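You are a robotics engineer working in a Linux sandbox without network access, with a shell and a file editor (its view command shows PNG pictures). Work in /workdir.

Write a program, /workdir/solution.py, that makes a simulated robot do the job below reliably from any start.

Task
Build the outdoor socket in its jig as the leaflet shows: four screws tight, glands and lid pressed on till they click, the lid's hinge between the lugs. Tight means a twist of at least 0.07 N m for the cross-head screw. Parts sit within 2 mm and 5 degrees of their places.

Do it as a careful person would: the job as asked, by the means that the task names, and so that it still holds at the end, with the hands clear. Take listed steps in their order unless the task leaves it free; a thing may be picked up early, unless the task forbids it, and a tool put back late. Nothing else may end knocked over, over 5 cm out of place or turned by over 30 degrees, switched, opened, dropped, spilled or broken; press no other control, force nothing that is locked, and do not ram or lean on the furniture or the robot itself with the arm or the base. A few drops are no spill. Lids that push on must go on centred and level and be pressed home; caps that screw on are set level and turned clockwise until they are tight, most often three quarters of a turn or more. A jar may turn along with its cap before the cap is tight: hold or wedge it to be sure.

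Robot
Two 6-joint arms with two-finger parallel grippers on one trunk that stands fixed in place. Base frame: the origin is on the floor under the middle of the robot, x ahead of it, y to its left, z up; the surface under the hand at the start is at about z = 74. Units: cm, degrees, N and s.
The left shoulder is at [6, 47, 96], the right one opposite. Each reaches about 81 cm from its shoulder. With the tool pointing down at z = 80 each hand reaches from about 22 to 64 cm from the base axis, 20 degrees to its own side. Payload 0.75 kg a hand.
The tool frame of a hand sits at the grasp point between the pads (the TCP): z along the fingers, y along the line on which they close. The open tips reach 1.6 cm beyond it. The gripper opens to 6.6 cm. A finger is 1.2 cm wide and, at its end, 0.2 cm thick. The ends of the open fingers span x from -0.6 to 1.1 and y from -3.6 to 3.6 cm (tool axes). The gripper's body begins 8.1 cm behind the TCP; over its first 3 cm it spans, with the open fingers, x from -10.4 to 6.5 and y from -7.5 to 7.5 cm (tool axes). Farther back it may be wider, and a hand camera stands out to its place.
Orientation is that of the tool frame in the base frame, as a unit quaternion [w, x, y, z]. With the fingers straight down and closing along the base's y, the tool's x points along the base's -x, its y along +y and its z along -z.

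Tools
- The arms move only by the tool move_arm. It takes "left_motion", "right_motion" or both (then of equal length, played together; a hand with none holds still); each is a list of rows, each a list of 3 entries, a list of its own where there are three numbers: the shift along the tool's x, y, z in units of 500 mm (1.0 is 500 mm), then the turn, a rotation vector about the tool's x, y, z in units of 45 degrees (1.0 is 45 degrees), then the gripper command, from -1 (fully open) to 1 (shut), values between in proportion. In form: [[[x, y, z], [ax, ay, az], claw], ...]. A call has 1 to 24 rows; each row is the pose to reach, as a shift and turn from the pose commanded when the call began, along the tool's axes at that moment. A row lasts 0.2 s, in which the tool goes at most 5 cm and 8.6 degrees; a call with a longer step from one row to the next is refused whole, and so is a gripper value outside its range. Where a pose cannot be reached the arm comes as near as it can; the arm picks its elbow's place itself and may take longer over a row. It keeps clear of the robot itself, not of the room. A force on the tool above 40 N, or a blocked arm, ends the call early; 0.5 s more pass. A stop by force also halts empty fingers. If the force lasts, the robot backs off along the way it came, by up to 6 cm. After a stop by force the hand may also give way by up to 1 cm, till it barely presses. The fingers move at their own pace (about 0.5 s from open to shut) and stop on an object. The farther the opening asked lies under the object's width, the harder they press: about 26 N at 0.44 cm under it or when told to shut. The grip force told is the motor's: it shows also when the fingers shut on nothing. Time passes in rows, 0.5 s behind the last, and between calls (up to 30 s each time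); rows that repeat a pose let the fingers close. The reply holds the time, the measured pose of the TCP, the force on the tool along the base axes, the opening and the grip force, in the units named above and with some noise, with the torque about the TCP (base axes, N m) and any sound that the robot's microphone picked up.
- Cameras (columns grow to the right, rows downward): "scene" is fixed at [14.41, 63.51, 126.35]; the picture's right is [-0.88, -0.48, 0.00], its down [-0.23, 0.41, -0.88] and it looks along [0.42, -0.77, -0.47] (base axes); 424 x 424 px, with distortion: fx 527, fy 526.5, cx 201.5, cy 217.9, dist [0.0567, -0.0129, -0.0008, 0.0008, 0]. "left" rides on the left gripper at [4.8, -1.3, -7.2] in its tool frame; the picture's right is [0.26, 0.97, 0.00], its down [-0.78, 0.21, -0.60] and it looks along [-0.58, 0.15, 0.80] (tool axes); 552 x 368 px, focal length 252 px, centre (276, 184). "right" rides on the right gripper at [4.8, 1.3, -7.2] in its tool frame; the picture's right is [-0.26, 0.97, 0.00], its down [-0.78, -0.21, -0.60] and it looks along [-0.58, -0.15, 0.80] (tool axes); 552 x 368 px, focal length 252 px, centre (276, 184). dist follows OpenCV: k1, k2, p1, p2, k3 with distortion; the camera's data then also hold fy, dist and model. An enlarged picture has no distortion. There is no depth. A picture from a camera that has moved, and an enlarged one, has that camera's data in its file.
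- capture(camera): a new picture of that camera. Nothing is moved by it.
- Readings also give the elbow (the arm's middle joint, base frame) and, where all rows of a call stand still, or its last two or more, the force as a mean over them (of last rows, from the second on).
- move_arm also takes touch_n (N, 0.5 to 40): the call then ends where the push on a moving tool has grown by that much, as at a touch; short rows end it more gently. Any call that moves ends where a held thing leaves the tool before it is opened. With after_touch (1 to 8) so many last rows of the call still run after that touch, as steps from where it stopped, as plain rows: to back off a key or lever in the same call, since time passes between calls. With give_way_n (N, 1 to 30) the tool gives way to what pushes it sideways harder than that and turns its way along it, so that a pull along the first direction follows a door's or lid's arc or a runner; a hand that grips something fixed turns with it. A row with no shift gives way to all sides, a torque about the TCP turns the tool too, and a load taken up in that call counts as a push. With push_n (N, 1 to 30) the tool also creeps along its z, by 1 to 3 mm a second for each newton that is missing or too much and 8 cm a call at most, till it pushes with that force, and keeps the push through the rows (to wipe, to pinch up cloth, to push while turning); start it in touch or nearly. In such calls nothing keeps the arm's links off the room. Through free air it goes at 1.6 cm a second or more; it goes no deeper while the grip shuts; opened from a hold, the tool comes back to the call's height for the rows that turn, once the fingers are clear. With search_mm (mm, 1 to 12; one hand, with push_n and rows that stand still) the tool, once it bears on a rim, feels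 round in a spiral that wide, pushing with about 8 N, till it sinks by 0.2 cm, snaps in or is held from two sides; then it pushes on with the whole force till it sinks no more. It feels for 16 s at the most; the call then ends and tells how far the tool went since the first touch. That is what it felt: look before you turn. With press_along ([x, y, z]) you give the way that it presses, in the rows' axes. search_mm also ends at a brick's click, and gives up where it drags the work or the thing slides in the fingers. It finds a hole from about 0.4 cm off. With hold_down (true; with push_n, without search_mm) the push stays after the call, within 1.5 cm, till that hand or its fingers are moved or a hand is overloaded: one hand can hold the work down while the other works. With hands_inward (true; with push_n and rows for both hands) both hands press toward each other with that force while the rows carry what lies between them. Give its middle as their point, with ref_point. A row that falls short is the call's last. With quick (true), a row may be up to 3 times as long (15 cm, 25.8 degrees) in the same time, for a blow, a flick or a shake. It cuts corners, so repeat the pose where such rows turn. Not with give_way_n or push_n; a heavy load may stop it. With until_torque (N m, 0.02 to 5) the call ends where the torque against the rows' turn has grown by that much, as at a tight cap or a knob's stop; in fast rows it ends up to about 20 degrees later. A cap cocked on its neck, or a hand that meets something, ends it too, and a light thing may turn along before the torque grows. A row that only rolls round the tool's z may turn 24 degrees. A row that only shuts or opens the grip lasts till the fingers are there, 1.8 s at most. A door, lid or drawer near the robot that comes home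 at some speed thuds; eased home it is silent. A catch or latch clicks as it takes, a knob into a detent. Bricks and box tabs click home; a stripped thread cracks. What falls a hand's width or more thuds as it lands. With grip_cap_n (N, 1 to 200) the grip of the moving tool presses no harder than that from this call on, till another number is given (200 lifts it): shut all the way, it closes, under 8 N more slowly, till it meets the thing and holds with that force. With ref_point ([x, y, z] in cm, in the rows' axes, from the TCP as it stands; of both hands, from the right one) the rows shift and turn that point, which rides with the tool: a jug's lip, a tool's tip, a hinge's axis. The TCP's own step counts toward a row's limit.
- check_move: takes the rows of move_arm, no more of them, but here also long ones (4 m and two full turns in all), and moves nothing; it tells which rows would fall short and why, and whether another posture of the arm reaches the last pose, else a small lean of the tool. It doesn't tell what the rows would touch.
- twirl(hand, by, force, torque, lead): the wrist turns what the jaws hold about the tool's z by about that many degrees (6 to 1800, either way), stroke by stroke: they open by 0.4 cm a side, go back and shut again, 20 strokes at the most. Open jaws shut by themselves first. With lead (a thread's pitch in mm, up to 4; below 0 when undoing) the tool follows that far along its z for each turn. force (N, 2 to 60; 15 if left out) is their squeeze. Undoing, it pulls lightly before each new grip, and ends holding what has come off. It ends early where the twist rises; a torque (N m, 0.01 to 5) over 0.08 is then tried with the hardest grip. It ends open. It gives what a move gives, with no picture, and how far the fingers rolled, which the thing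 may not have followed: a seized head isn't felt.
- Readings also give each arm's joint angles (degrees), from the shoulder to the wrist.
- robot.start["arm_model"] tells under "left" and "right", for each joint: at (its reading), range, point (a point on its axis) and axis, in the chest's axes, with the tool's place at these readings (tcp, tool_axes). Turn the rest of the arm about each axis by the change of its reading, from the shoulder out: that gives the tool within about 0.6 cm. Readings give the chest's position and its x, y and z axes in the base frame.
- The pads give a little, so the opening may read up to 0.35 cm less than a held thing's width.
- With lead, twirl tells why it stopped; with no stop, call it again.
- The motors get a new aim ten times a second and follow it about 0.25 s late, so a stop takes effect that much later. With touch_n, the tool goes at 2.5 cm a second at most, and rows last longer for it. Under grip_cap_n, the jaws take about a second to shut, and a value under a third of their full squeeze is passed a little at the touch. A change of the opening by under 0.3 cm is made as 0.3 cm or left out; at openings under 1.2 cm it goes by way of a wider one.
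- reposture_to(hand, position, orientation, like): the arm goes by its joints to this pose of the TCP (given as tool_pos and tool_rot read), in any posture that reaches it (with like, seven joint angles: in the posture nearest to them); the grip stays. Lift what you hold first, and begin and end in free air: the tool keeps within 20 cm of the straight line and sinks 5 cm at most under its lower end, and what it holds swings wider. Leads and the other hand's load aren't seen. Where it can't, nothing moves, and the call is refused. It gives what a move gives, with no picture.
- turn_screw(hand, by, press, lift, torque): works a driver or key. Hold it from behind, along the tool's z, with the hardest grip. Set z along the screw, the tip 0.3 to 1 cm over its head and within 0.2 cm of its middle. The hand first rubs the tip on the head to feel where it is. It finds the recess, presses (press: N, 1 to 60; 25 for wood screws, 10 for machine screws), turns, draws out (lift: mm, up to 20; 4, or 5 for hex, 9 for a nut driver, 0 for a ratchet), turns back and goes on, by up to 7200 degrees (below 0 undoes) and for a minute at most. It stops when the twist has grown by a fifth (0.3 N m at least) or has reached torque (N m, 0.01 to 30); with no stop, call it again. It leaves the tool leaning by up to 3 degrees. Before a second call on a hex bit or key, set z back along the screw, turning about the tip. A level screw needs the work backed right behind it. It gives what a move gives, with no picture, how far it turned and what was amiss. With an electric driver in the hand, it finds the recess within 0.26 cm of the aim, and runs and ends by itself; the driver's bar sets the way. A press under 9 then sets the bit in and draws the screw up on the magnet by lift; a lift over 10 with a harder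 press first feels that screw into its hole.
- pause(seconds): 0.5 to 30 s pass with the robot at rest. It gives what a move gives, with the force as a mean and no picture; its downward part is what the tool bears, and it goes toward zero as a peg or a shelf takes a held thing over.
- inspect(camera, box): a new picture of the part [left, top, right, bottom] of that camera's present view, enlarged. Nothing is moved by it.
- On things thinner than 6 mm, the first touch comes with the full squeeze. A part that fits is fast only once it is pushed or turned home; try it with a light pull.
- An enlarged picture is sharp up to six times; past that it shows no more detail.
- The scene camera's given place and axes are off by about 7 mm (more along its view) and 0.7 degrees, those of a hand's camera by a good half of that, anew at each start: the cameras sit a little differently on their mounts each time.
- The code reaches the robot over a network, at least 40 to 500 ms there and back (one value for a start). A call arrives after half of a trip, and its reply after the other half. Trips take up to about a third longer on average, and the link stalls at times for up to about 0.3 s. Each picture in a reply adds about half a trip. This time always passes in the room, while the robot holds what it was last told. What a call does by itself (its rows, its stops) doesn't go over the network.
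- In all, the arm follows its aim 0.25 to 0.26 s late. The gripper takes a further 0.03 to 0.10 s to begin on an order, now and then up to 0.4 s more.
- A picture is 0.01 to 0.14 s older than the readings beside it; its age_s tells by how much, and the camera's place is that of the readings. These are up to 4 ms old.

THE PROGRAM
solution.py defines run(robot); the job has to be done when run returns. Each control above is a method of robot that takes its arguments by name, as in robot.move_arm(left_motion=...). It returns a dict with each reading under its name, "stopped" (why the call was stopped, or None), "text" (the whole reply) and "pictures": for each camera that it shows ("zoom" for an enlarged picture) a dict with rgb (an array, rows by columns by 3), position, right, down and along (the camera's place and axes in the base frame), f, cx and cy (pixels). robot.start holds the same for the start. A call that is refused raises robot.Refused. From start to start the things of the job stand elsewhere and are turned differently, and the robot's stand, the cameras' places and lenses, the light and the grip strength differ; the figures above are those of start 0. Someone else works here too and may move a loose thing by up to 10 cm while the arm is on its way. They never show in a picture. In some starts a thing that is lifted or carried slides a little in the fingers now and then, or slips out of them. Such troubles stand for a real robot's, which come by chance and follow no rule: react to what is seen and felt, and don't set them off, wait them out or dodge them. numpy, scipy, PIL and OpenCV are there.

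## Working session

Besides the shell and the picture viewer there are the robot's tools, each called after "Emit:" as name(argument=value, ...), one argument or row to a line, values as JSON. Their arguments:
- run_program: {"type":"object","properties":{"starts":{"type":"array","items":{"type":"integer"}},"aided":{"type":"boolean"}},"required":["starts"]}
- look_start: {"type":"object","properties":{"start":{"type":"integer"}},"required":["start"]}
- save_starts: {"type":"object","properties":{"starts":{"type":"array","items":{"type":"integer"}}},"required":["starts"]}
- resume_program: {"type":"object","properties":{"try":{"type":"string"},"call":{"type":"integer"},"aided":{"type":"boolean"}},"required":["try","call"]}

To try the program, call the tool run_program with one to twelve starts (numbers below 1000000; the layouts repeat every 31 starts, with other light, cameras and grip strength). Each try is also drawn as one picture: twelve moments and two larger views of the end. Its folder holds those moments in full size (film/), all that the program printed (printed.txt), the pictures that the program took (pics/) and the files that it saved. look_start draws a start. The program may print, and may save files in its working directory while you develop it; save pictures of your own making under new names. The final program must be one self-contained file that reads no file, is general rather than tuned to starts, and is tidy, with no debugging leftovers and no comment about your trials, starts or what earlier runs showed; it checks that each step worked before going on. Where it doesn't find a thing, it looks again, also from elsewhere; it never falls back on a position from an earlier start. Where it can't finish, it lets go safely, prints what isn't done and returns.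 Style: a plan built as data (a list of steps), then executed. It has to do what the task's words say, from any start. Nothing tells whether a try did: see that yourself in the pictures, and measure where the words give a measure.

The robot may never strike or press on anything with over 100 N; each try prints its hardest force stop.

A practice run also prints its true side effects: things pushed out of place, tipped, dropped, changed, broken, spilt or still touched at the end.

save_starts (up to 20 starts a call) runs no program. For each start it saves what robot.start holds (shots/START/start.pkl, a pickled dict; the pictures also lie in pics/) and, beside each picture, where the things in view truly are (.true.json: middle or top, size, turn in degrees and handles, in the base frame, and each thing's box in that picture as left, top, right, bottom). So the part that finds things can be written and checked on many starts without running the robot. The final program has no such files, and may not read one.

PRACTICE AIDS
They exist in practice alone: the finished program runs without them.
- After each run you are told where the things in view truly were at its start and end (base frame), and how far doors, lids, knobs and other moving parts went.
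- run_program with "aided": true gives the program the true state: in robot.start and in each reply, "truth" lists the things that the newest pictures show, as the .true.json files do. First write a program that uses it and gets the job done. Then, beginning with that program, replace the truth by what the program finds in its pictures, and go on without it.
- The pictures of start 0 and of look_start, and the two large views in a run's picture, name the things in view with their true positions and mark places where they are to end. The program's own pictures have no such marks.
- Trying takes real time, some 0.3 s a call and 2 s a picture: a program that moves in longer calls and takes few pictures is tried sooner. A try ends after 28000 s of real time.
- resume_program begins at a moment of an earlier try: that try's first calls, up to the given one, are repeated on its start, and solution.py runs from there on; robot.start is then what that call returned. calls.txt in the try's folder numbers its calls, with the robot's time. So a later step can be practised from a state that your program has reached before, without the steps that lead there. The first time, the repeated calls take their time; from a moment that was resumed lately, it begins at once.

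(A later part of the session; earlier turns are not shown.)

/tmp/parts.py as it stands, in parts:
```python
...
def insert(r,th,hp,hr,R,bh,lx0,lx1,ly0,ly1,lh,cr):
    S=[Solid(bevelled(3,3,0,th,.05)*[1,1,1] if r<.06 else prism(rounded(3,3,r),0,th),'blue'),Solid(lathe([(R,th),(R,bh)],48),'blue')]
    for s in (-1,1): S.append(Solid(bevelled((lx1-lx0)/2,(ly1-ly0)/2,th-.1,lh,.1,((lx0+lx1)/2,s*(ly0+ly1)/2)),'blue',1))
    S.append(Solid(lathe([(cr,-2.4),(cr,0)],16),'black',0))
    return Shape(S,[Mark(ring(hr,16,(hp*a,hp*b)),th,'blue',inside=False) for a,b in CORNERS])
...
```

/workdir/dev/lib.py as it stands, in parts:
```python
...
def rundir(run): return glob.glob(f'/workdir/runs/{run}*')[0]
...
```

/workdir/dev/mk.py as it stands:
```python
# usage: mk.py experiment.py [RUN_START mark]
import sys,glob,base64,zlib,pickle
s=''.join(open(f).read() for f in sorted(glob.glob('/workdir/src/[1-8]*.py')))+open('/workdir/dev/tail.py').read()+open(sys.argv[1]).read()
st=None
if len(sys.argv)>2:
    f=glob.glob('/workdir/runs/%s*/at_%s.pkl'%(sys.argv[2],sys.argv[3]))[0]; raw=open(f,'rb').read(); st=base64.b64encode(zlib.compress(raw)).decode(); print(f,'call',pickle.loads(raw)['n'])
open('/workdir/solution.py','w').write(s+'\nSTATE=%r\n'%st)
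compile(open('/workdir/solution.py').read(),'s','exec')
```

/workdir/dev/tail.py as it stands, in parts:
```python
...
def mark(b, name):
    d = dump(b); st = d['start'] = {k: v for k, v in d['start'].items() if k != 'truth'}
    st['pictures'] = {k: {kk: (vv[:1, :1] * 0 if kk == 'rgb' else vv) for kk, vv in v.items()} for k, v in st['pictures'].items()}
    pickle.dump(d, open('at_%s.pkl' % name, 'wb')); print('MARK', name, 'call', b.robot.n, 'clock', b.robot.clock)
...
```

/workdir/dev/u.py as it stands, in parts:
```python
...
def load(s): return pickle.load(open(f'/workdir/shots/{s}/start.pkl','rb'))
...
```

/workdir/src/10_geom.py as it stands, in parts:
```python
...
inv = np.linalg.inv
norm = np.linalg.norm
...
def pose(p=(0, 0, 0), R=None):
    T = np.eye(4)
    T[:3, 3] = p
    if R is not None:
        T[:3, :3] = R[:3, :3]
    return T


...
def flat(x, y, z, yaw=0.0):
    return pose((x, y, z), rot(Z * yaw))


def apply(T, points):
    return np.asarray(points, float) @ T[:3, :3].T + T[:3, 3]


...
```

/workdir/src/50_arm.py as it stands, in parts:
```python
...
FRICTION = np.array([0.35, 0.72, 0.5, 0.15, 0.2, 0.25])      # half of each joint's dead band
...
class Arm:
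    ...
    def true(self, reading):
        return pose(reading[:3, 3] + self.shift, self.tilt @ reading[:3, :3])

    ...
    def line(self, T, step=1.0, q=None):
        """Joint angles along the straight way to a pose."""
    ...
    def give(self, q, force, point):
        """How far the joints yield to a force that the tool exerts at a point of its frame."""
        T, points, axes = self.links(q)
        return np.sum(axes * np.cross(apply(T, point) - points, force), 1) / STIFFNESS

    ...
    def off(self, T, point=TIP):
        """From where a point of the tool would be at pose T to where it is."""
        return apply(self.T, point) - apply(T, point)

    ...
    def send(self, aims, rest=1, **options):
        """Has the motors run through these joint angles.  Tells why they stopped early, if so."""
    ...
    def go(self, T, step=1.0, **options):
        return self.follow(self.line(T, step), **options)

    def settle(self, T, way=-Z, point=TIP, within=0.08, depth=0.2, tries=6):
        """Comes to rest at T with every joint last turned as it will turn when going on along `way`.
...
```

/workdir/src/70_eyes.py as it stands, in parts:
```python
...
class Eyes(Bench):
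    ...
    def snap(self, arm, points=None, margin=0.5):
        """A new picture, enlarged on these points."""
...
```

```bash
cd /workdir; export OMP_NUM_THREADS=1 OPENBLAS_NUM_THREADS=1; cat > /tmp/s.py <<'E'
import sys; sys.path.insert(0,'/workdir/dev')
from lib import *
np.set_printoptions(precision=2)
for run in ('028','031','032','033','036'):
    f=rundir(run)+'/set.pkl'
    if not os.path.exists(f): continue
    for e in pickle.load(open(f,'rb')):
        aim=e['path'][-1]+e['way']*FRICTION-e['sag']
        print(run,e['n'],e['side'][0],(e['held'] or '-')[:6].ljust(6),'q',e['q'].round(0),'way',''.join('-0+'[int(w)+1] for w in e['way']),'q-aim',e['q']-aim,'err',e['q']-e['path'][-1],'off',e['off'])
E
python3 /tmp/s.py | cut -c1-230
```

```text
028 136 r -      q [  8. -49. 104.  51.  33.  71.] way ++-+-- q-aim [ 0.13 -0.24  0.52  1.39  0.15 -0.39] err [ 0.08 -0.07 -0.07 -0.13 -0.21  0.21] off [0.11 0.   0.05]
028 153 r right  q [  25.  -29.   81.   95.   47. -160.] way ++-+-+ q-aim [ 0.11 -0.27  0.23  0.03 -0.1   0.13] err [ 0.11  0.05 -0.12 -0.42 -0.46  0.61] off [-0.   -0.   -0.17]
028 154 r right  q [  25.  -29.   81.   95.   48. -160.] way ++-+-+ q-aim [-0.1  -0.21 -0.19 -0.05  0.29  0.54] err [-0.17  0.08 -0.46 -0.21  0.26  0.59] off [ 0.23 -0.    0.18]
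028 155 r right  q [  25.  -29.   82.   96.   47. -162.] way ++-+-+ q-aim [ 0.09 -0.25  0.21  0.42 -0.03 -0.22] err [ 0.14 -0.01  0.27  0.41 -0.25 -0.58] off [-0.08  0.02 -0.11]
028 156 r right  q [  25.  -30.   82.   96.   48. -161.] way ++-+-+ q-aim [ 0.09 -0.4   0.35  0.14  0.07  0.08] err [ 0.04 -0.16  0.22  0.13 -0.15  0.12] off [-0.04 -0.02  0.03]
028 181 r -      q [ 22. -50. 106.  66.  19. -98.] way ++-+-- q-aim [ 0.06 -0.45  0.51  1.67  0.21 -0.78] err [ 0.11  0.04 -0.08  1.15 -0.15 -1.03] off [0.12 0.16 0.07]
028 182 r -      q [ 22. -50. 106.  64.  19. -96.] way ++-+-- q-aim [ 0.22 -0.63  0.48  0.34  0.22  0.21] err [ 0.2  -0.16 -0.05 -0.98 -0.03  0.68] off [-0.04  0.08  0.09]
028 211 l -      q [-65. -42.  88.  31.  20. 128.] way ++-+-- q-aim [-0.21 -0.55  0.27 -0.46  0.51  0.45] err [ 0.07  0.05 -0.44 -0.51  0.5   0.52] off [ 0.14 -0.06  0.1 ]
028 212 l -      q [-65. -42.  88.  31.  19. 127.] way ++-+-- q-aim [-0.19 -0.59  0.38 -0.75  0.14  0.61] err [ 0.1  -0.03 -0.02 -0.44 -0.22  0.32] off [ 0.03 -0.06  0.04]
028 226 l left g q [-32. -20.  57. -81.  48. 112.] way -+-+-- q-aim [-0.09 -0.05  0.15 -0.22  0.23 -0.18] err [-0.09 -0.1  -0.12  0.19 -0.13  0.04] off [ 0.03 -0.08  0.12]
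028 227 l left g q [-32. -20.  57. -82.  48. 113.] way -+-+-- q-aim [ 0.08 -0.22  0.52 -0.81  0.31  0.2 ] err [ 0.14 -0.19  0.34 -0.53  0.05  0.4 ] off [0.07 0.1  0.13]
028 228 l left g q [-32. -20.  57. -81.  48. 112.] way -+-+-- q-aim [-0.16 -0.06  0.31 -0.54  0.03  0.17] err [-0.2   0.1  -0.11  0.1  -0.26  0.08] off [-0.06 -0.13 -0.1 ]
028 229 l left g q [-32. -20.  57. -81.  48. 112.] way -+-+-- q-aim [ 0.02 -0.24  0.43 -0.54  0.12 -0.03] err [ 0.12 -0.14  0.09  0.04  0.   -0.18] off [0.09 0.09 0.1 ]
028 230 l left g q [-32. -19.  57. -82.  48. 113.] way -+-+-- q-aim [ 0.1   0.    0.43 -1.01  0.47  0.69] err [ 0.12  0.19  0.02 -0.46  0.35  0.67] off [-0.03  0.05 -0.08]
028 231 l left g q [-32. -20.  57. -81.  48. 112.] way -+-+-- q-aim [-0.07 -0.25  0.51 -0.82  0.16  0.31] err [-0.14 -0.2   0.08  0.06 -0.21 -0.18] off [-0.03 -0.09  0.12]
028 235 l left g q [-32. -19.  56. -81.  48. 112.] way -+-+-- q-aim [ 0.03  0.03  0.11 -0.27  0.45  0.07] err [ 0.06  0.22 -0.38  0.57  0.23 -0.29] off [-0.    0.04 -0.11]
028 236 l left g q [-32. -20.  57. -81.  48. 112.] way -+-+-- q-aim [-0.13 -0.23  0.63 -0.65  0.03  0.4 ] err [-0.14 -0.19  0.41  0.19 -0.35  0.24] off [-0.14  0.02 -0.13]
028 237 l left g q [-32. -20.  56. -81.  48. 112.] way -+-+-- q-aim [ 0.06 -0.28  0.4  -0.19  0.26 -0.23] err [ 0.15 -0.11 -0.11  0.52 -0.13 -0.56] off [0.18 0.15 0.05]
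028 238 l left g q [-32. -20.  57. -81.  48. 112.] way -+-+-- q-aim [ 0.04 -0.21  0.51 -0.47  0.44  0.2 ] err [ 0.03  0.04  0.08 -0.13  0.14  0.26] off [-0.06  0.02 -0.05]
028 239 l left g q [-32. -19.  56. -81.  48. 112.] way -+-+-- q-aim [ 0.08 -0.05  0.24 -0.3   0.44  0.04] err [ 0.05  0.17 -0.25  0.14  0.05 -0.08] off [ 0.06  0.01 -0.06]
028 240 l left g q [-32. -20.  56. -81.  48. 112.] way -+-+-- q-aim [-0.11 -0.07  0.26 -0.41  0.16  0.03] err [-0.18  0.04 -0.06  0.03 -0.23 -0.04] off [-0.05 -0.13 -0.04]
028 268 l -      q [-20. -48.  94.  -1.  44.  73.] way +++--+ q-aim [-0.45 -0.21 -0.06 -1.44 -0.4   0.58] err [ 0.06 -0.01  0.33 -0.5  -0.45  0.01] off [-0.1  -0.05 -0.12]
028 269 l -      q [-20. -48.  94.  -1.  45.  74.] way +++--+ q-aim [-0.31 -0.28 -0.2  -1.7  -0.17  0.93] err [ 0.16 -0.07 -0.05 -0.41  0.09  0.37] off [ 0.03 -0.    0.06]
031 269 l -      q [-16. -48.  95.  -1.  44. -12.] way -++--+ q-aim [-0.06 -0.28 -0.16 -1.34 -0.16  0.57] err [-0.24 -0.05  0.03 -0.15 -0.08  0.13] off [-0.03 -0.2   0.03]
031 270 l -      q [-16. -48.  95.  -1.  44. -13.] way -++--+ q-aim [-0.07 -0.24 -0.35 -1.16  0.09  0.25] err [-0.09  0.02 -0.18  0.13  0.22 -0.28] off [ 0.03 -0.04  0.05]
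031 304 r -      q [ 63. -29.  60.  -3.  59.  81.] way -+---+ q-aim [ 0.38  0.04 -0.6  -0.37  0.87  0.16] err [-0.05  0.21 -0.53 -0.29  0.38  0.11] off [0.18 0.04 0.05]
031 305 r -      q [ 63. -30.  61.  -2.  58.  81.] way -+---+ q-aim [ 0.41 -0.17 -0.04 -0.38  0.39  0.03] err [ 0.01 -0.15  0.4  -0.1  -0.37 -0.02] off [-0.01 -0.06 -0.04]
031 324 r gasket q [  43.  -19.   25.   -2.   84. -136.] way -++--+ q-aim [ 0.4   0.96 -2.    0.34  1.16 -0.27] err [-0.04  0.23  0.45  0.37  0.22 -0.07] off [-0.31 -0.16 -0.48]
031 325 r gasket q [  43.  -20.   26.   -3.   83. -136.] way -++--+ q-aim [ 0.42  0.18 -0.81  0.21  0.31 -0.27] err [ 0.   -0.71  1.33 -0.01 -0.79 -0.07] off [-0.07 -0.07  0.04]
031 330 r gasket q [  43.  -19.   26.   -3.   82. -136.] way -++--+ q-aim [ 0.41  0.13 -0.64  0.24  0.17 -0.18] err [-0.01 -0.26  0.57  0.02 -0.37  0.07] off [-0.03 -0.03 -0.03]
031 345 r -      q [ 55. -33.  61. -11.  74. -29.] way -++--+ q-aim [ 0.42  0.14 -1.26  0.18  0.75 -0.51] err [ 0.07  0.16 -0.21  0.03  0.21 -0.33] off [-0.05  0.04 -0.04]
031 358 r insert q [  48.  -29.   40.  -12.   66. -138.] way +++--+ q-aim [-0.25 -0.06 -0.64  0.37  0.33 -0.05] err [-0.05 -0.06  0.39  0.19 -0.39  0.01] off [-0.04 -0.01 -0.16]
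031 363 r insert q [  48.  -28.   42.  -13.   63. -137.] way -++--+ q-aim [ 0.83 -0.61 -1.06  0.29  0.79 -0.22] err [ 0.36 -0.6  -0.3   0.11  0.34 -0.16] off [-0.18  0.42  0.79]
031 364 r insert q [  48.  -28.   41.  -13.   64. -137.] way -++--+ q-aim [ 0.87 -0.6  -1.86  0.58  1.18 -0.3 ] err [ 0.15 -0.17 -0.9   0.33  0.5  -0.13] off [0.02 0.39 0.66]
031 365 r insert q [  48.  -27.   42.  -13.   63. -137.] way -++--+ q-aim [ 0.79 -0.27 -1.35  0.43  0.79 -0.42] err [-0.03  0.28  0.25  0.18 -0.24 -0.25] off [-0.1  -0.06 -0.44]
031 366 r insert q [  48.  -27.   42.  -13.   63. -137.] way -++--+ q-aim [ 0.75 -0.01 -1.24  0.36  0.48 -0.25] err [-0.07  0.34  0.18 -0.02 -0.39 -0.08] off [ 0.02 -0.07 -0.44]
031 367 r insert q [  48.  -27.   42.  -13.   63. -137.] way -++--+ q-aim [ 0.57 -0.04 -1.14  0.61  0.64 -0.43] err [-0.2   0.07  0.16  0.23  0.05 -0.26] off [ 0.01 -0.19 -0.19]
031 368 r insert q [  48.  -27.   42.  -13.   64. -137.] way -++--+ q-aim [ 0.59  0.46 -1.67  0.23  1.06 -0.44] err [-0.04  0.52 -0.49 -0.31  0.43 -0.1 ] off [ 0.09 -0.14 -0.28]
031 371 r insert q [  49.  -31.   51.  -20.   54. -131.] way -++--+ q-aim [ 0.44 -0.2  -0.56  0.05  0.16 -0.1 ] err [-0.16 -0.51  0.97 -0.49 -0.77  0.25] off [ 0.13 -0.25  0.08]
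031 372 r insert q [  49.  -31.   50.  -19.   55. -132.] way -++--+ q-aim [ 0.23  0.02 -1.    0.64  0.6  -0.58] err [-0.26  0.07 -0.15  0.44  0.21 -0.4 ] off [ 0.09 -0.15 -0.05]
031 373 r insert q [  50.  -30.   50.  -20.   55. -131.] way -++--+ q-aim [ 0.44  0.2  -1.12  0.14  0.71 -0.31] err [ 0.13  0.2  -0.17 -0.37  0.18  0.15] off [-0.02  0.02 -0.09]
031 376 r insert q [  49.  -31.   51.  -20.   54. -132.] way -++--+ q-aim [ 0.25 -0.05 -0.44  0.27  0.4  -0.49] err [-0.14 -0.19  0.52  0.02 -0.26 -0.14] off [ 0.   -0.19 -0.09]
031 377 r insert q [  50.  -31.   51.  -20.   54. -131.] way -++--+ q-aim [ 0.48 -0.2  -0.38  0.24  0.08 -0.13] err [ 0.18 -0.2   0.21 -0.03 -0.4   0.31] off [-0.1   0.22  0.13]
031 378 r insert q [  50.  -31.   50.  -20.   55. -131.] way -++--+ q-aim [ 0.45 -0.03 -0.81  0.31  0.41 -0.48] err [ 0.03  0.11 -0.37  0.06  0.21 -0.03] off [0.04 0.09 0.08]
031 379 r insert q [  50.  -31.   51.  -20.   54. -131.] way -++--+ q-aim [ 0.45 -0.21 -0.42  0.28  0.16 -0.46] err [ 0.02 -0.15  0.29 -0.01 -0.18  0.01] off [-0.06 -0.01  0.  ]
032 401 r -      q [  38.  -41.   92. -136.   52.  -25.] way -+---- q-aim [ 0.68 -0.46  0.27  0.88 -0.34  0.1 ] err [ 0.12 -0.06  0.1   0.32 -0.24 -0.19] off [-0.1   0.04 -0.12]
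032 402 r -      q [  38.  -41.   92. -136.   52.  -24.] way -+---- q-aim [ 0.51 -0.34  0.22  0.45 -0.24  0.74] err [-0.13  0.1  -0.02 -0.34  0.02  0.58] off [ 0.06 -0.04 -0.04]
032 413 r electr q [ 64. -52. 107. -90.  80. -33.] way -+---+ q-aim [ 0.47 -0.22 -0.05  0.8   0.1  -0.71] err [-0.18 -0.03 -0.51 -0.06  0.01 -0.46] off [0.19 0.13 0.21]
032 414 r electr q [ 64. -52. 108. -90.  80. -33.] way -+---+ q-aim [ 0.51 -0.25  0.21  0.76 -0.02 -0.43] err [-0.01 -0.04  0.11 -0.07 -0.12  0.14] off [-0.01 -0.01 -0.04]
033 423 r electr q [ 65. -51. 108. -90.  81. -31.] way -+--++ q-aim [ 0.53 -0.45  0.14  1.01 -0.45 -0.91] err [ 0.02 -0.21 -0.04  0.24 -0.07 -0.43] off [-0.02 -0.01  0.08]
033 424 r electr q [ 64. -51. 108. -91.  80. -31.] way -+--++ q-aim [ 0.31 -0.36  0.35  0.37 -0.63 -0.39] err [-0.22  0.02  0.19 -0.57 -0.2   0.39] off [ 0.13 -0.02 -0.02]
033 425 r electr q [ 65. -51. 108. -90.  81. -31.] way -+--++ q-aim [ 0.47 -0.36  0.15  0.66 -0.53 -0.45] err [ 0.09  0.01 -0.14 -0.28  0.04  0.06] off [0.02 0.19 0.11]
033 426 r electr q [ 65. -51. 108. -90.  81. -31.] way -+--++ q-aim [ 0.4  -0.42  0.08  0.66 -0.72 -0.61] err [-0.04 -0.05 -0.21 -0.09 -0.15 -0.15] off [0.08 0.13 0.07]
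033 427 r electr q [ 65. -51. 108. -90.  81. -31.] way -+--++ q-aim [ 0.4  -0.63  0.4   0.44 -0.74 -0.63] err [-0.01 -0.23  0.26 -0.25 -0.06 -0.06] off [-0.01 -0.02  0.1 ]
033 428 r electr q [ 65. -51. 108. -90.  81. -31.] way -+--++ q-aim [ 0.36 -0.51  0.17  0.66 -0.62 -0.78] err [-0.04  0.05 -0.16  0.15  0.06 -0.17] off [ 0.03 -0.01  0.  ]
036 448 r electr q [ 64. -51. 108. -90.  81. -31.] way -+--++ q-aim [ 0.45 -0.29  0.08  0.51 -0.36 -0.27] err [-0.08  0.05 -0.19  0.    0.09 -0.22] off [0.07 0.01 0.06]
036 449 r electr q [ 64. -51. 108. -90.  80. -32.] way -+--++ q-aim [ 0.4  -0.34  0.07  0.75 -0.48 -0.71] err [-0.08 -0.03 -0.07  0.24 -0.09 -0.51] off [ 0.02 -0.06 -0.03]
036 450 r electr q [ 64. -51. 108. -90.  80. -31.] way -+--++ q-aim [ 0.45 -0.44  0.42  0.63 -0.65 -0.38] err [ 0.03 -0.12  0.33 -0.04 -0.2   0.17] off [-0.07 -0.06 -0.08]
036 451 r electr q [ 64. -51. 107. -90.  81. -31.] way -+--++ q-aim [ 0.43 -0.21 -0.1   0.87 -0.22 -0.63] err [-0.01  0.2  -0.42  0.2   0.37 -0.19] off [0.05 0.03 0.08]
036 452 r electr q [ 64. -51. 108. -91.  81. -31.] way -+--++ q-aim [ 0.37 -0.39  0.16  0.67 -0.58 -0.61] err [-0.07 -0.12  0.14 -0.15  0.01 -0.04] off [ 0.02 -0.06  0.07]
036 453 r electr q [ 64. -51. 108. -91.  81. -31.] way -+--++ q-aim [ 0.28 -0.41  0.31  0.49 -0.59 -0.42] err [-0.11 -0.05  0.18 -0.32 -0.01  0.18] off [ 0.05 -0.05  0.04]
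```

```bash
cd /workdir; export OMP_NUM_THREADS=1 OPENBLAS_NUM_THREADS=1; cat > dev/e11.py <<'E'
def experiment(b):
    arm=b.right; point=arm.grip[:3,3]
    T=pose(Z*2)@arm.T; arm.go(T)
    rng=np.random.default_rng(0); out={}
    for name,dist,ks,least in (('A',0.7,(1,.65,.35,.15,0),0.4),('B',0.7,(1,.5,0),0.4),('C',0.7,(1,0),0.4),('D',1.4,(1,.66,.33,0),0.8),('E',1.4,(1,0),0.8),('F',0.35,(1,0),0.3)):
        R=[];Q=[]
        for k in range(8):
            G=pose(rng.normal(size=3)*0.06)@T
            q=arm.line(G)[-1]
            back=arm.line(pose(Z*dist)@G,q=q)[-1]-q
            back=np.where(back<0,-1,1)*np.maximum(np.abs(back),least)
            if k==0: sg=np.sign(back)
            back=np.abs(back)*sg
            aims=[q+back*1.0+sg*FRICTION-arm.sag]*2+[q+back*c-sg*FRICTION-arm.sag for c in ks]
            arm.send(aims,rest=2)
            R.append(arm.off(G,point)); Q.append(arm.q-q)
        R=np.array(R);Q=np.array(Q)
        print(name,'mean',R.mean(0),'sd',(R.std(0)*10),'mm  joints sd',Q.std(0)); print(R.T)
E
python3 dev/mk.py dev/e11.py 036 lifted
```

```text
/workdir/runs/036_start18/at_lifted.pkl call 477
```

Emit:
resume_program(
  try="036_start18",
  call=477,
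  aided=true,
)

```text
start 18: the program ran to its end; ended at 872 s after 49 calls; force stops 0; side effects: os rack power is still touched; picture: runs/037_start18/film.png
truly, at the start (base frame, cm): large socket box middle [41.2, 9.0, 76.5], turned 131.0 degrees; terminal strip middle [38.4, -3.5, 74.7], turned 76.0 degrees; large gasket middle [44.5, 32.6, 75.4], turned -95.0 degrees; large socket insert middle [36.5, -11.1, 76.2], turned 169.0 degrees; large cable gland middle [45.9, -25.0, 75.5], turned 96.0 degrees; large cable gland middle [46.6, -32.2, 75.5], turned 96.0 degrees; cross-head screw middle [41.6, -23.6, 75.2], turned 96.0 degrees; cross-head screw middle [41.9, -27.2, 75.2], turned 96.0 degrees; large socket lid middle [46.6, 22.0, 74.6], turned 105.0 degrees; electric cross screwdriver middle [60.5, -20.8, 89.9], turned -88.0 degrees; way bar (green end pushed in: it drives in; red: o middle [60.0, -20.8, 84.8], slid to 0.5 (shut -0.5, open 0.5); screw stand middle [44.3, -28.9, 74.6], turned -84.0 degrees; cross screwdriver middle [60.8, -29.1, 84.1], turned -88.0 degrees; electric cross screwdriver shaft middle [60.5, -20.8, 79.5], turned to -0.0 degrees (shut 0.0, open 360.0); tool block middle [60.7, -25.0, 77.5], turned -88.0 degrees; gasket rest middle [44.5, 32.6, 74.6], turned -95.0 degrees
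truly, at the end (base frame, cm): large socket box middle [50.5, -5.0, 77.9], turned 90.0 degrees; large gasket middle [50.4, -5.0, 80.5], turned -180.0 degrees; large socket insert middle [50.5, -5.0, 79.9], turned -90.0 degrees; large cable gland middle [50.5, -1.7, 77.3], turned 180.0 degrees; cross-head screw middle [41.6, -23.5, 75.2], turned 164.0 degrees; cross-head screw middle [42.0, -27.1, 75.2], turned 96.0 degrees; large socket lid middle [46.6, 22.0, 74.6], turned 105.0 degrees; electric cross screwdriver middle [41.3, -23.7, 94.6], turned -114.0 degrees; way bar (green end pushed in: it drives in; red: o middle [40.9, -23.5, 89.5], slid to 0.5 (shut -0.5, open 0.5); electric cross screwdriver shaft middle [41.3, -23.8, 84.2], turned to -353.1 degrees (shut 0.0, open 360.0); screw stand middle [44.4, -28.7, 74.6], turned -84.0 degrees; cross screwdriver middle [60.7, -29.2, 84.1], turned -86.0 degrees; tool block middle [60.4, -25.1, 77.5], turned -86.0 degrees; gasket rest middle [44.5, 32.6, 74.6], turned -95.0 degrees; outdoor socket leaflet middle [78.7, 6.7, 87.3], turned -91.0 degrees
truly, parts that move: way bar (green end pushed in: it drives in; red: o slides from -5 (shut) to 5 (open) mm: 5 at the start, 5 to 5 on the way, 5 at the end; electric cross screwdriver shaft turns from 0 (shut) to 360 (open) degrees: -0 at the start, -353.1 to -0 on the way, -353.1 at the end
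A mean [-0.29 -0.43 -0.31] sd [0.4  0.46 0.37] mm  joints sd [0.06 0.05 0.11 0.14 0.1  0.17]
[[-0.33 -0.31 -0.34 -0.25 -0.28 -0.29 -0.3  -0.21]
 [-0.45 -0.45 -0.43 -0.48 -0.48 -0.33 -0.38 -0.45]
 [-0.35 -0.3  -0.28 -0.29 -0.38 -0.3  -0.25 -0.31]]
B mean [-0.33 -0.38 -0.32] sd [0.42 0.43 0.43] mm  joints sd [0.08 0.09 0.14 0.15 0.13 0.22]
[[-0.28 -0.34 -0.33 -0.3  -0.39 -0.39 -0.29 -0.34]
 [-0.45 -0.36 -0.44 -0.37 -0.31 -0.37 -0.4  -0.37]
 [-0.38 -0.39 -0.31 -0.31 -0.27 -0.32 -0.27 -0.3 ]]
C mean [-0.31 -0.39 -0.3 ] sd [0.7  0.64 0.38] mm  joints sd [0.11 0.1  0.15 0.11 0.14 0.19]
[[-0.37 -0.32 -0.2  -0.25 -0.38 -0.41 -0.33 -0.25]
 [-0.44 -0.47 -0.39 -0.43 -0.32 -0.37 -0.41 -0.27]
 [-0.36 -0.33 -0.27 -0.31 -0.24 -0.26 -0.33 -0.31]]
D mean [-0.27 -0.35 -0.3 ] sd [0.67 0.62 0.46] mm  joints sd [0.08 0.12 0.11 0.18 0.08 0.21]
[[-0.29 -0.29 -0.31 -0.17 -0.39 -0.26 -0.29 -0.18]
 [-0.34 -0.25 -0.3  -0.45 -0.34 -0.43 -0.38 -0.32]
 [-0.27 -0.3  -0.37 -0.34 -0.25 -0.34 -0.23 -0.29]]
E mean [-0.33 -0.34 -0.27] sd [0.75 0.68 0.36] mm  joints sd [0.05 0.16 0.16 0.13 0.15 0.18]
[[-0.48 -0.27 -0.43 -0.3  -0.28 -0.29 -0.28 -0.29]
 [-0.38 -0.45 -0.43 -0.25 -0.26 -0.33 -0.32 -0.33]
 [-0.29 -0.3  -0.27 -0.27 -0.32 -0.27 -0.25 -0.19]]
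F mean [-0.31 -0.34 -0.32] sd [0.31 0.83 0.72] mm  joints sd [0.08 0.16 0.15 0.07 0.18 0.19]
[[-0.34 -0.3  -0.28 -0.3  -0.33 -0.28 -0.3  -0.37]
 [-0.34 -0.21 -0.32 -0.23 -0.36 -0.43 -0.44 -0.42]
 [-0.28 -0.3  -0.29 -0.27 -0.37 -0.3  -0.27 -0.49]]
MARK end call 526 clock 871.6
```

```bash
cd /workdir; export OMP_NUM_THREADS=1 OPENBLAS_NUM_THREADS=1
cat > dev/e12.py <<'E'
def experiment(b):
    arm=b.right; s=b.screws[1]
    point=arm.grip[:3,3]
    def pics():
        b.snap(arm,apply(s.T,[[0,0,0]]),1.5)
        t=b.robot.truth
        sc=min((x for x in t if 'head screw' in x['name']),key=lambda x:norm(np.subtract(x['centre'][:2],s.T[:2,3])))
        sh=[x for x in t if 'shaft' in x['name']]
        print('   screw',sc['centre'],sc['yaw'],sc['tilt'],'tip',sh and (sh[0]['pivot'],sh[0]['now']),'off',arm.off(T,point),'F',arm.force)
        return sc,sh[0]
    T=flat(*s.T[:3,3],-3)@inv(arm.grip)
    arm.go(pose(Z*1.5)@T); arm.settle(pose(Z*.8)@T,point=point,within=0.1)
    d=[]
    for k in range(3):
        arm.settle(pose(Z*(.8+0.03*k))@T,point=point,within=0.3); sc,sh=pics()
        d.append(np.array(sh['pivot'])-arm.off(T,point)-np.array(sc['centre'])-Z)
    d=np.mean(d,0); print('d',d); T=pose(-d)@T
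    for f in (1.5,3,9):
        arm.settle(pose(Z*.25)@T,point=point,within=0.04,tries=10); pics()
        q=arm.line(pose(-Z*0.3)@T)[-1]; aim=q+arm.way*FRICTION-arm.sag
        arm.send(list(np.linspace(arm.aim,aim,4)[1:]),rest=3); pics()
        aim2=aim+arm.give(q,-Z*f,point)
        arm.send(list(np.linspace(aim,aim2,4)[1:]),rest=8); pics()
        up=arm.line(pose(Z*3)@T)[-1]; dq=up-q; w=np.where(np.abs(dq)>0.3,np.sign(dq),arm.way)
        arm.send([aim]+list(np.linspace(q+w*FRICTION-arm.sag,up+w*FRICTION-arm.sag,16)),rest=3); sc,sh=pics()
        if sc['centre'][2]>75.6: break
    mark(b,'lifted')
E
python3 dev/mk.py dev/e12.py 036 lifted
```

```text
/workdir/runs/036_start18/at_lifted.pkl call 477
```

Emit:
resume_program(
  try="036_start18",
  call=477,
  aided=true,
)

```text
start 18: the program ran to its end; ended at 880 s after 55 calls; force stops 0; side effects: os rack power is still touched; picture: runs/038_start18/film.png
truly, at the start (base frame, cm): large socket box middle [41.2, 9.0, 76.5], turned 131.0 degrees; terminal strip middle [38.4, -3.5, 74.7], turned 76.0 degrees; large gasket middle [44.5, 32.6, 75.4], turned -95.0 degrees; large socket insert middle [36.5, -11.1, 76.2], turned 169.0 degrees; large cable gland middle [45.9, -25.0, 75.5], turned 96.0 degrees; large cable gland middle [46.6, -32.2, 75.5], turned 96.0 degrees; cross-head screw middle [41.6, -23.6, 75.2], turned 96.0 degrees; cross-head screw middle [41.9, -27.2, 75.2], turned 96.0 degrees; large socket lid middle [46.6, 22.0, 74.6], turned 105.0 degrees; electric cross screwdriver middle [60.5, -20.8, 89.9], turned -88.0 degrees; way bar (green end pushed in: it drives in; red: o middle [60.0, -20.8, 84.8], slid to 0.5 (shut -0.5, open 0.5); screw stand middle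 [44.3, -28.9, 74.6], turned -84.0 degrees; cross screwdriver middle [60.8, -29.1, 84.1], turned -88.0 degrees; electric cross screwdriver shaft middle [60.5, -20.8, 79.5], turned to -0.0 degrees (shut 0.0, open 360.0); tool block middle [60.7, -25.0, 77.5], turned -88.0 degrees; gasket rest middle [44.5, 32.6, 74.6], turned -95.0 degrees
truly, at the end (base frame, cm): large socket box middle [50.5, -5.0, 77.9], turned 90.0 degrees; large gasket middle [50.4, -5.0, 80.5], turned -180.0 degrees; large socket insert middle [50.5, -5.0, 79.9], turned -90.0 degrees; large cable gland middle [50.5, -1.7, 77.3], turned 180.0 degrees; large cable gland middle [50.5, -8.2, 77.3], turned 0.0 degrees; cross-head screw middle [41.6, -23.2, 75.2], turned 164.0 degrees; cross-head screw middle [42.0, -26.8, 75.2], turned -62.0 degrees; cross-head screw middle [42.3, -30.4, 75.2], turned 96.0 degrees; large socket lid middle [46.6, 22.0, 74.6], turned 105.0 degrees; electric cross screwdriver middle [41.5, -26.6, 94.8], turned -96.0 degrees; way bar (green end pushed in: it drives in; red: o middle [41.2, -26.5, 89.7], slid to 0.5 (shut -0.5, open 0.5); electric cross screwdriver shaft middle [41.9, -26.4, 84.4], turned to -1224.7 degrees (shut 0.0, open 360.0); screw stand middle [44.3, -28.5, 74.6], turned -84.0 degrees; cross screwdriver middle [60.7, -29.2, 84.1], turned -86.0 degrees; tool block middle [60.4, -25.1, 77.5], turned -86.0 degrees; gasket rest middle [44.5, 32.6, 74.6], turned -95.0 degrees
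truly, parts that move: way bar (green end pushed in: it drives in; red: o slides from -5 (shut) to 5 (open) mm: 5 at the start, 5 to 5 on the way, 5 at the end; electric cross screwdriver shaft turns from 0 (shut) to 360 (open) degrees: -0 at the start, -1224.7 to -0 on the way, -1224.7 at the end
[479] settle (array([-0.01,  0.09, -0.02]), array([-0.04,  0.06,  0.36]))
[480] settle (array([-0.01,  0.12, -0.03]), array([-0.14,  0.06,  0.12]))
   screw [42.0, -27.1, 75.2] 96.0 0 tip ([42.5, -27.1, 76.9], -353.1) off [-0.02  0.08  0.77] F [-1.11 -0.86 -1.45]
[482] settle (array([ 0.  , -0.04,  0.01]), array([ 0.09, -0.02,  0.02]))
   screw [42.0, -27.1, 75.2] 96.0 0 tip ([42.5, -27.2, 77.0], -353.1) off [ 0.01 -0.02  0.84] F [-1.53 -1.24 -1.7 ]
[484] settle (array([ 0.05, -0.09, -0.03]), array([ 0.01,  0.22, -0.05]))
   screw [42.0, -27.1, 75.2] 96.0 0 tip ([42.5, -27.3, 77.0], -353.1) off [-0.   -0.09  0.83] F [-0.84 -1.05 -2.06]
d [ 0.51 -0.09 -0.05]
[491] settle (array([0.  , 0.03, 0.01]), array([-0.12,  0.15,  0.28]))
   screw [42.0, -27.1, 75.2] 96.0 0 tip ([41.9, -27.0, 76.5], -353.1) off [-0.04  0.    0.26] F [-0.66 -1.31 -1.71]
   screw [42.0, -27.1, 75.2] 96.0 0 tip ([42.0, -27.0, 76.1], -353.1) off [-0.02  0.05 -0.16] F [-0.37 -1.15 -1.34]
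   screw [42.0, -27.0, 75.2] 94.0 7 tip ([42.0, -26.9, 75.9], -353.1) off [ 0.03  0.16 -0.34] F [-0.3  -0.69 -1.73]
   screw [42.0, -27.1, 75.2] 93.0 0 tip ([42.1, -26.5, 79.5], -353.1) off [0.18 0.53 3.32] F [ 0.47  0.71 -5.26]
[508] settle (array([0.03, 0.03, 0.  ]), array([-0.06,  0.14,  0.03]))
   screw [42.0, -27.1, 75.2] 93.0 0 tip ([42.0, -27.0, 76.5], -353.1) off [-0.01  0.01  0.25] F [-0.04 -1.35 -1.97]
   screw [41.9, -27.1, 75.2] 93.0 3 tip ([41.9, -27.0, 76.1], -353.1) off [-0.03  0.08 -0.16] F [-0.41 -1.32 -1.95]
   screw [41.9, -27.0, 75.2] 92.0 8 tip ([41.9, -26.9, 75.9], -353.1) off [-0.03  0.18 -0.32] F [ 0.11 -0.2  -1.91]
   screw [41.9, -26.9, 75.2] 91.0 8 tip ([42.0, -26.5, 79.5], -353.1) off [0.08 0.54 3.44] F [ 0.73  0.85 -5.39]
[525] settle (array([ 0.04, -0.07,  0.04]), array([ 0.15,  0.05, -0.23]))
   screw [41.9, -26.9, 75.2] 91.0 8 tip ([42.0, -27.1, 76.5], -353.1) off [ 0.03 -0.03  0.29] F [-0.16 -1.15 -1.73]
   screw [42.0, -26.9, 75.2] 92.0 8 tip ([42.0, -26.8, 76.0], -353.1) off [ 0.08  0.25 -0.19] F [-0.18 -0.99 -1.6 ]
   screw [42.0, -26.9, 75.2] -158.0 0 tip ([42.0, -26.9, 75.9], -970.3) off [ 0.11  0.18 -0.34] F [-1.62 -1.75  7.15]
   screw [42.0, -26.8, 75.2] -62.0 8 tip ([42.1, -26.4, 79.5], -1224.7) off [0.17 0.7  3.38] F [ 0.82  1.31 -5.29]
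MARK lifted call 532 clock 879.5
MARK end call 532 clock 879.5
```

```bash
cd /workdir; export OMP_NUM_THREADS=1 OPENBLAS_NUM_THREADS=1
cat dev/t_plan.py; cat dev/u.py | head -30; python3 - <<'E'
import json,glob
for s in range(31):
    T={}
    for f in glob.glob(f'/workdir/shots/{s}/pics/*.true.json')+glob.glob(f'/workdir/shots/{s}/*.true.json'):
        d=json.load(open(f)); d=d if isinstance(d,list) else d.get('things',d)
        for t in d: T[t['name']]=t
    g=lambda n:next(((t['centre'][:2],round(t.get('yaw',0)+90)) for k,t in T.items() if k==n or (n in k and n!='electric cross screwdriver')),None)
    print(s,'stand',g('stand'),'drv',g('electric cross screwdriver'),'block',g('tool block'),'ins',g('insert'),'lid',g('lid'),'strip',g('strip'))
E
```

```text
import sys; sys.path.insert(0,'/workdir/dev')
from lib import *
class Rb: pass
N={'stand':'screw stand','electric driver':'electric cross screwdriver','box':'large socket box','insert':'large socket insert','lid':'large socket lid','gasket':'large gasket','terminal strip':'terminal strip'}
def world(s,jig):
    rb=Rb(); rb.start=load(s); b=Hands(rb); tr={t['name']:t for t in truth(s)}
    b.jig.T=flat(*jig,PLATE); b.jig.fixed=True
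    for t in b.things[1:8]:
        x=tr[N[t.name]]; t.put(flat(*x['centre'][:2],t.height,x['yaw']+90))
    return b
if __name__=='__main__':
  J={s:(50.4,-5) for s in range(31)}; J.update({3:(55.4,-10),8:(55.4,-10),9:(50.4,-15),15:(50.4,-15),30:(50.4,-15),11:(50.4,-10),25:(55.4,-5),28:(55.4,-5)})
  for s in map(int,sys.argv[1:]):
    b=world(s,J[s]); print('start',s,J[s])
    for p in (b.box,b.strip,*b.glands,b.gasket,b.insert,b.lid):
        out='  %-15s'%p.name
        for k in range(4):
            t0=time.time()
            try: arm,g,goal,last=b.plan(p)
            except Trouble as e: out+=str(e); break
            z=(goal@g.T)[:3,2]
            out+=' | %s L%d%s a%.1f d%.1f ->(%.0f %.0f) z%s %.1fs'%(arm.side[0],g.lean,'F' if g.flipped else 'n',norm(apply(g.T,TIP)[:2]),g.drop,*goal[:2,3],z.round(1),time.time()-t0)
            p.T=goal
            for th in b.things: th.hold([h for h in th.holds if th is not p and h[0] is not p])
            if last: break
        p.T=b.jig.T@p.seat
        print(out,flush=True)
import numpy as np, cv2, pickle, json
def load(s): return pickle.load(open(f'/workdir/shots/{s}/start.pkl','rb'))
def truth(s):
    th={}
    for c in ('scene','left','right'):
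        for t in json.load(open(f'/workdir/shots/{s}/pics/000_{c}.true.json'))['things']:
            th[(t['name'],tuple(t['centre']))]=t
    return list(th.values())
def proj(p,X):
    X=np.asarray(X,float); d=X-np.asarray(p['position'])
    z=d@np.asarray(p['along']); x=d@np.asarray(p['right'])/z; y=d@np.asarray(p['down'])/z
    if 'dist' in p:
        k1,k2,p1,p2,k3=p['dist']; r2=x*x+y*y; g=1+k1*r2+k2*r2*r2+k3*r2**3
        x,y=x*g+2*p1*x*y+p2*(r2+2*x*x), y*g+p1*(r2+2*y*y)+2*p2*x*y
    return np.stack([p['f']*x+p['cx'],p.get('fy',p['f'])*y+p['cy']],-1)
def ortho(p,z,x0,x1,y0,y1,ppc):
    xs=np.arange(x1,x0,-1/ppc); ys=np.arange(y1,y0,-1/ppc)
    Y,X=np.meshgrid(ys,xs)
    uv=proj(p,np.stack([X,Y,np.full_like(X,z)],-1)).astype(np.float32)
    return cv2.remap(p['rgb'],uv[...,0],uv[...,1],cv2.INTER_CUBIC)
def save(n,rgb): cv2.imwrite(n,rgb[...,::-1])
def mont(ims,n):
    h=max(i.shape[0] for i in ims); w=max(i.shape[1] for i in ims)
    ims=[np.pad(i,((0,h-i.shape[0]),(0,w-i.shape[1]),(0,0))) for i in ims]
    while len(ims)%n: ims.append(np.zeros_like(ims[0]))
    return np.vstack([np.hstack(ims[r:r+n]) for r in range(0,len(ims),n)])
0 stand ([42.1, -27.7], -23) drv ([60.5, -20.0], -7) block None ins ([61.3, -7.1], 89) lid ([54.3, 13.6], 33) strip ([47.1, 7.4], 179)
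1 stand ([39.8, -21.7], -27) drv ([60.3, -21.0], -3) block None ins ([40.9, 9.6], 192) lid ([57.5, 22.8], 142) strip ([36.1, 18.6], -35)
2 stand ([46.2, -29.2], 4) drv ([61.3, -18.0], -14) block None ins ([62.4, 6.9], 54) lid ([61.5, 18.2], 54) strip ([39.0, -14.9], 6)
3 stand ([49.7, -31.5], -6) drv ([64.8, -31.2], -3) block ([64.8, -35.4], -3) ins ([65.0, -4.6], -12) lid ([57.6, 13.0], 132) strip ([46.3, -16.4], 8)
4 stand ([48.8, -29.2], 9) drv ([59.7, -19.4], 2) block ([60.0, -23.6], 2) ins ([27.0, 1.4], -51) lid ([56.2, 23.9], 0) strip ([60.8, 14.6], 136)
5 stand ([44.1, -28.4], 2) drv ([59.8, -24.0], 1) block ([60.0, -28.3], 1) ins ([49.7, 36.6], 3) lid ([57.0, 23.2], -84) strip ([65.2, 6.3], 236)
6 stand ([39.1, -20.6], 15) drv ([65.1, -25.2], -30) block None ins ([62.7, 8.0], 167) lid ([61.5, 21.3], 231) strip ([39.4, 8.5], 70)
7 stand ([38.2, -20.1], -30) drv ([59.7, -25.3], 22) block None ins ([58.7, -6.4], 148) lid ([48.4, 24.6], -37) strip ([32.0, 15.6], 1)
8 stand ([41.2, -27.5], 18) drv ([63.9, -22.3], 14) block None ins ([49.4, 7.4], 36) lid ([61.0, 19.2], 71) strip ([38.8, -10.5], 153)
9 stand ([39.7, -33.6], -33) drv ([57.5, -32.9], 2) block None ins ([34.9, -15.0], 168) lid ([59.2, -4.6], 144) strip ([46.5, 25.5], 49)
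10 stand ([49.3, -24.8], -2) drv ([61.1, -21.1], -6) block None ins ([52.3, 8.4], 91) lid ([60.2, 26.1], 4) strip ([61.4, 1.9], 12)
11 stand ([51.9, -27.9], -3) drv ([62.1, -27.5], 0) block None ins ([39.4, -22.7], 69) lid ([59.5, 15.1], 266) strip ([37.7, 18.6], 220)
12 stand ([48.1, -23.9], -5) drv ([60.2, -22.3], -6) block None ins ([38.8, 9.2], 56) lid ([48.8, 25.8], 10) strip ([57.0, 5.2], -31)
13 stand ([44.7, -23.4], -4) drv ([61.2, -19.1], 0) block None ins ([38.8, 6.7], 233) lid ([62.4, 15.6], 226) strip ([34.0, 29.6], -26)
14 stand ([38.0, -20.6], -26) drv ([62.0, -20.3], 1) block None ins ([39.5, 16.9], 101) lid ([56.8, 17.2], 23) strip ([58.9, 5.9], 22)
15 stand ([38.2, -32.4], -33) drv ([58.1, -29.1], 1) block ([58.3, -33.3], 1) ins ([64.0, 25.2], 269) lid ([55.0, 16.0], 212) strip ([56.9, 0.4], 137)
16 stand ([40.1, -22.1], -21) drv ([58.7, -22.6], 12) block None ins ([59.6, -10.0], 125) lid ([55.9, 9.6], 170) strip ([50.5, 17.3], -1)
17 stand ([39.8, -27.1], -4) drv ([63.1, -25.4], -20) block None ins ([25.8, 16.9], 209) lid ([52.9, 19.7], 262) strip ([36.0, -5.3], 1)
18 stand ([44.3, -28.9], 6) drv ([60.5, -20.8], 2) block ([60.7, -25.0], 2) ins ([36.5, -11.1], 259) lid ([46.6, 22.0], 195) strip ([38.4, -3.5], 166)
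19 stand ([41.9, -22.7], -30) drv ([60.0, -21.7], 4) block None ins ([34.0, -5.7], 250) lid ([61.8, 6.3], 63) strip ([50.0, 10.8], 21)
20 stand ([35.6, -19.3], -1) drv ([60.8, -23.6], 0) block None ins ([55.5, 6.8], 239) lid ([55.0, 16.7], 243) strip ([51.6, -14.2], 163)
21 stand ([35.2, -23.1], 24) drv ([58.4, -20.4], 3) block None ins ([48.7, 7.6], -67) lid ([49.8, 16.6], 92) strip ([32.6, 13.7], 243)
22 stand ([46.8, -27.4], 6) drv ([60.4, -20.2], -9) block ([59.8, -24.4], -9) ins ([30.8, 19.7], 84) lid ([47.2, 10.1], 236) strip ([56.1, 9.0], -42)
23 stand ([42.8, -25.9], -17) drv ([58.7, -20.0], 12) block ([59.7, -24.1], 12) ins ([63.2, 0.2], 4) lid ([63.5, 11.0], 117) strip ([58.0, 21.1], 216)
24 stand ([43.6, -29.0], -24) drv ([58.3, -21.3], -1) block None ins ([39.1, 1.5], 75) lid ([56.2, 14.8], -26) strip ([35.6, 23.0], 191)
25 stand ([46.1, -22.0], -16) drv ([62.5, -26.0], -1) block None ins ([41.5, -3.8], -3) lid ([63.4, 8.3], 248) strip ([60.3, 31.5], 183)
26 stand ([40.2, -27.0], 31) drv ([59.9, -24.1], 6) block ([60.5, -28.3], 6) ins ([41.8, -9.6], 184) lid ([54.7, 20.7], -5) strip ([49.4, 5.5], 203)
27 stand ([42.0, -23.6], -4) drv ([58.8, -20.9], 16) block None ins ([39.4, -3.4], 52) lid ([46.9, 17.9], 236) strip ([62.8, -10.8], 126)
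28 stand ([53.1, -24.1], 3) drv ([65.9, -22.8], -3) block ([65.8, -27.0], -3) ins ([62.2, 7.6], 254) lid ([66.5, 21.1], -29) strip ([49.7, 19.9], -36)
29 stand ([40.9, -24.3], 25) drv ([59.7, -25.7], 20) block None ins ([35.6, 4.5], 52) lid ([62.0, 17.1], 34) strip ([60.9, -3.9], 87)
30 stand ([38.7, -31.0], -32) drv ([60.6, -30.7], 2) block ([60.8, -34.9], 2) ins ([36.4, -12.7], 82) lid ([54.4, 10.0], -7) strip ([61.5, 0.8], 257)
```

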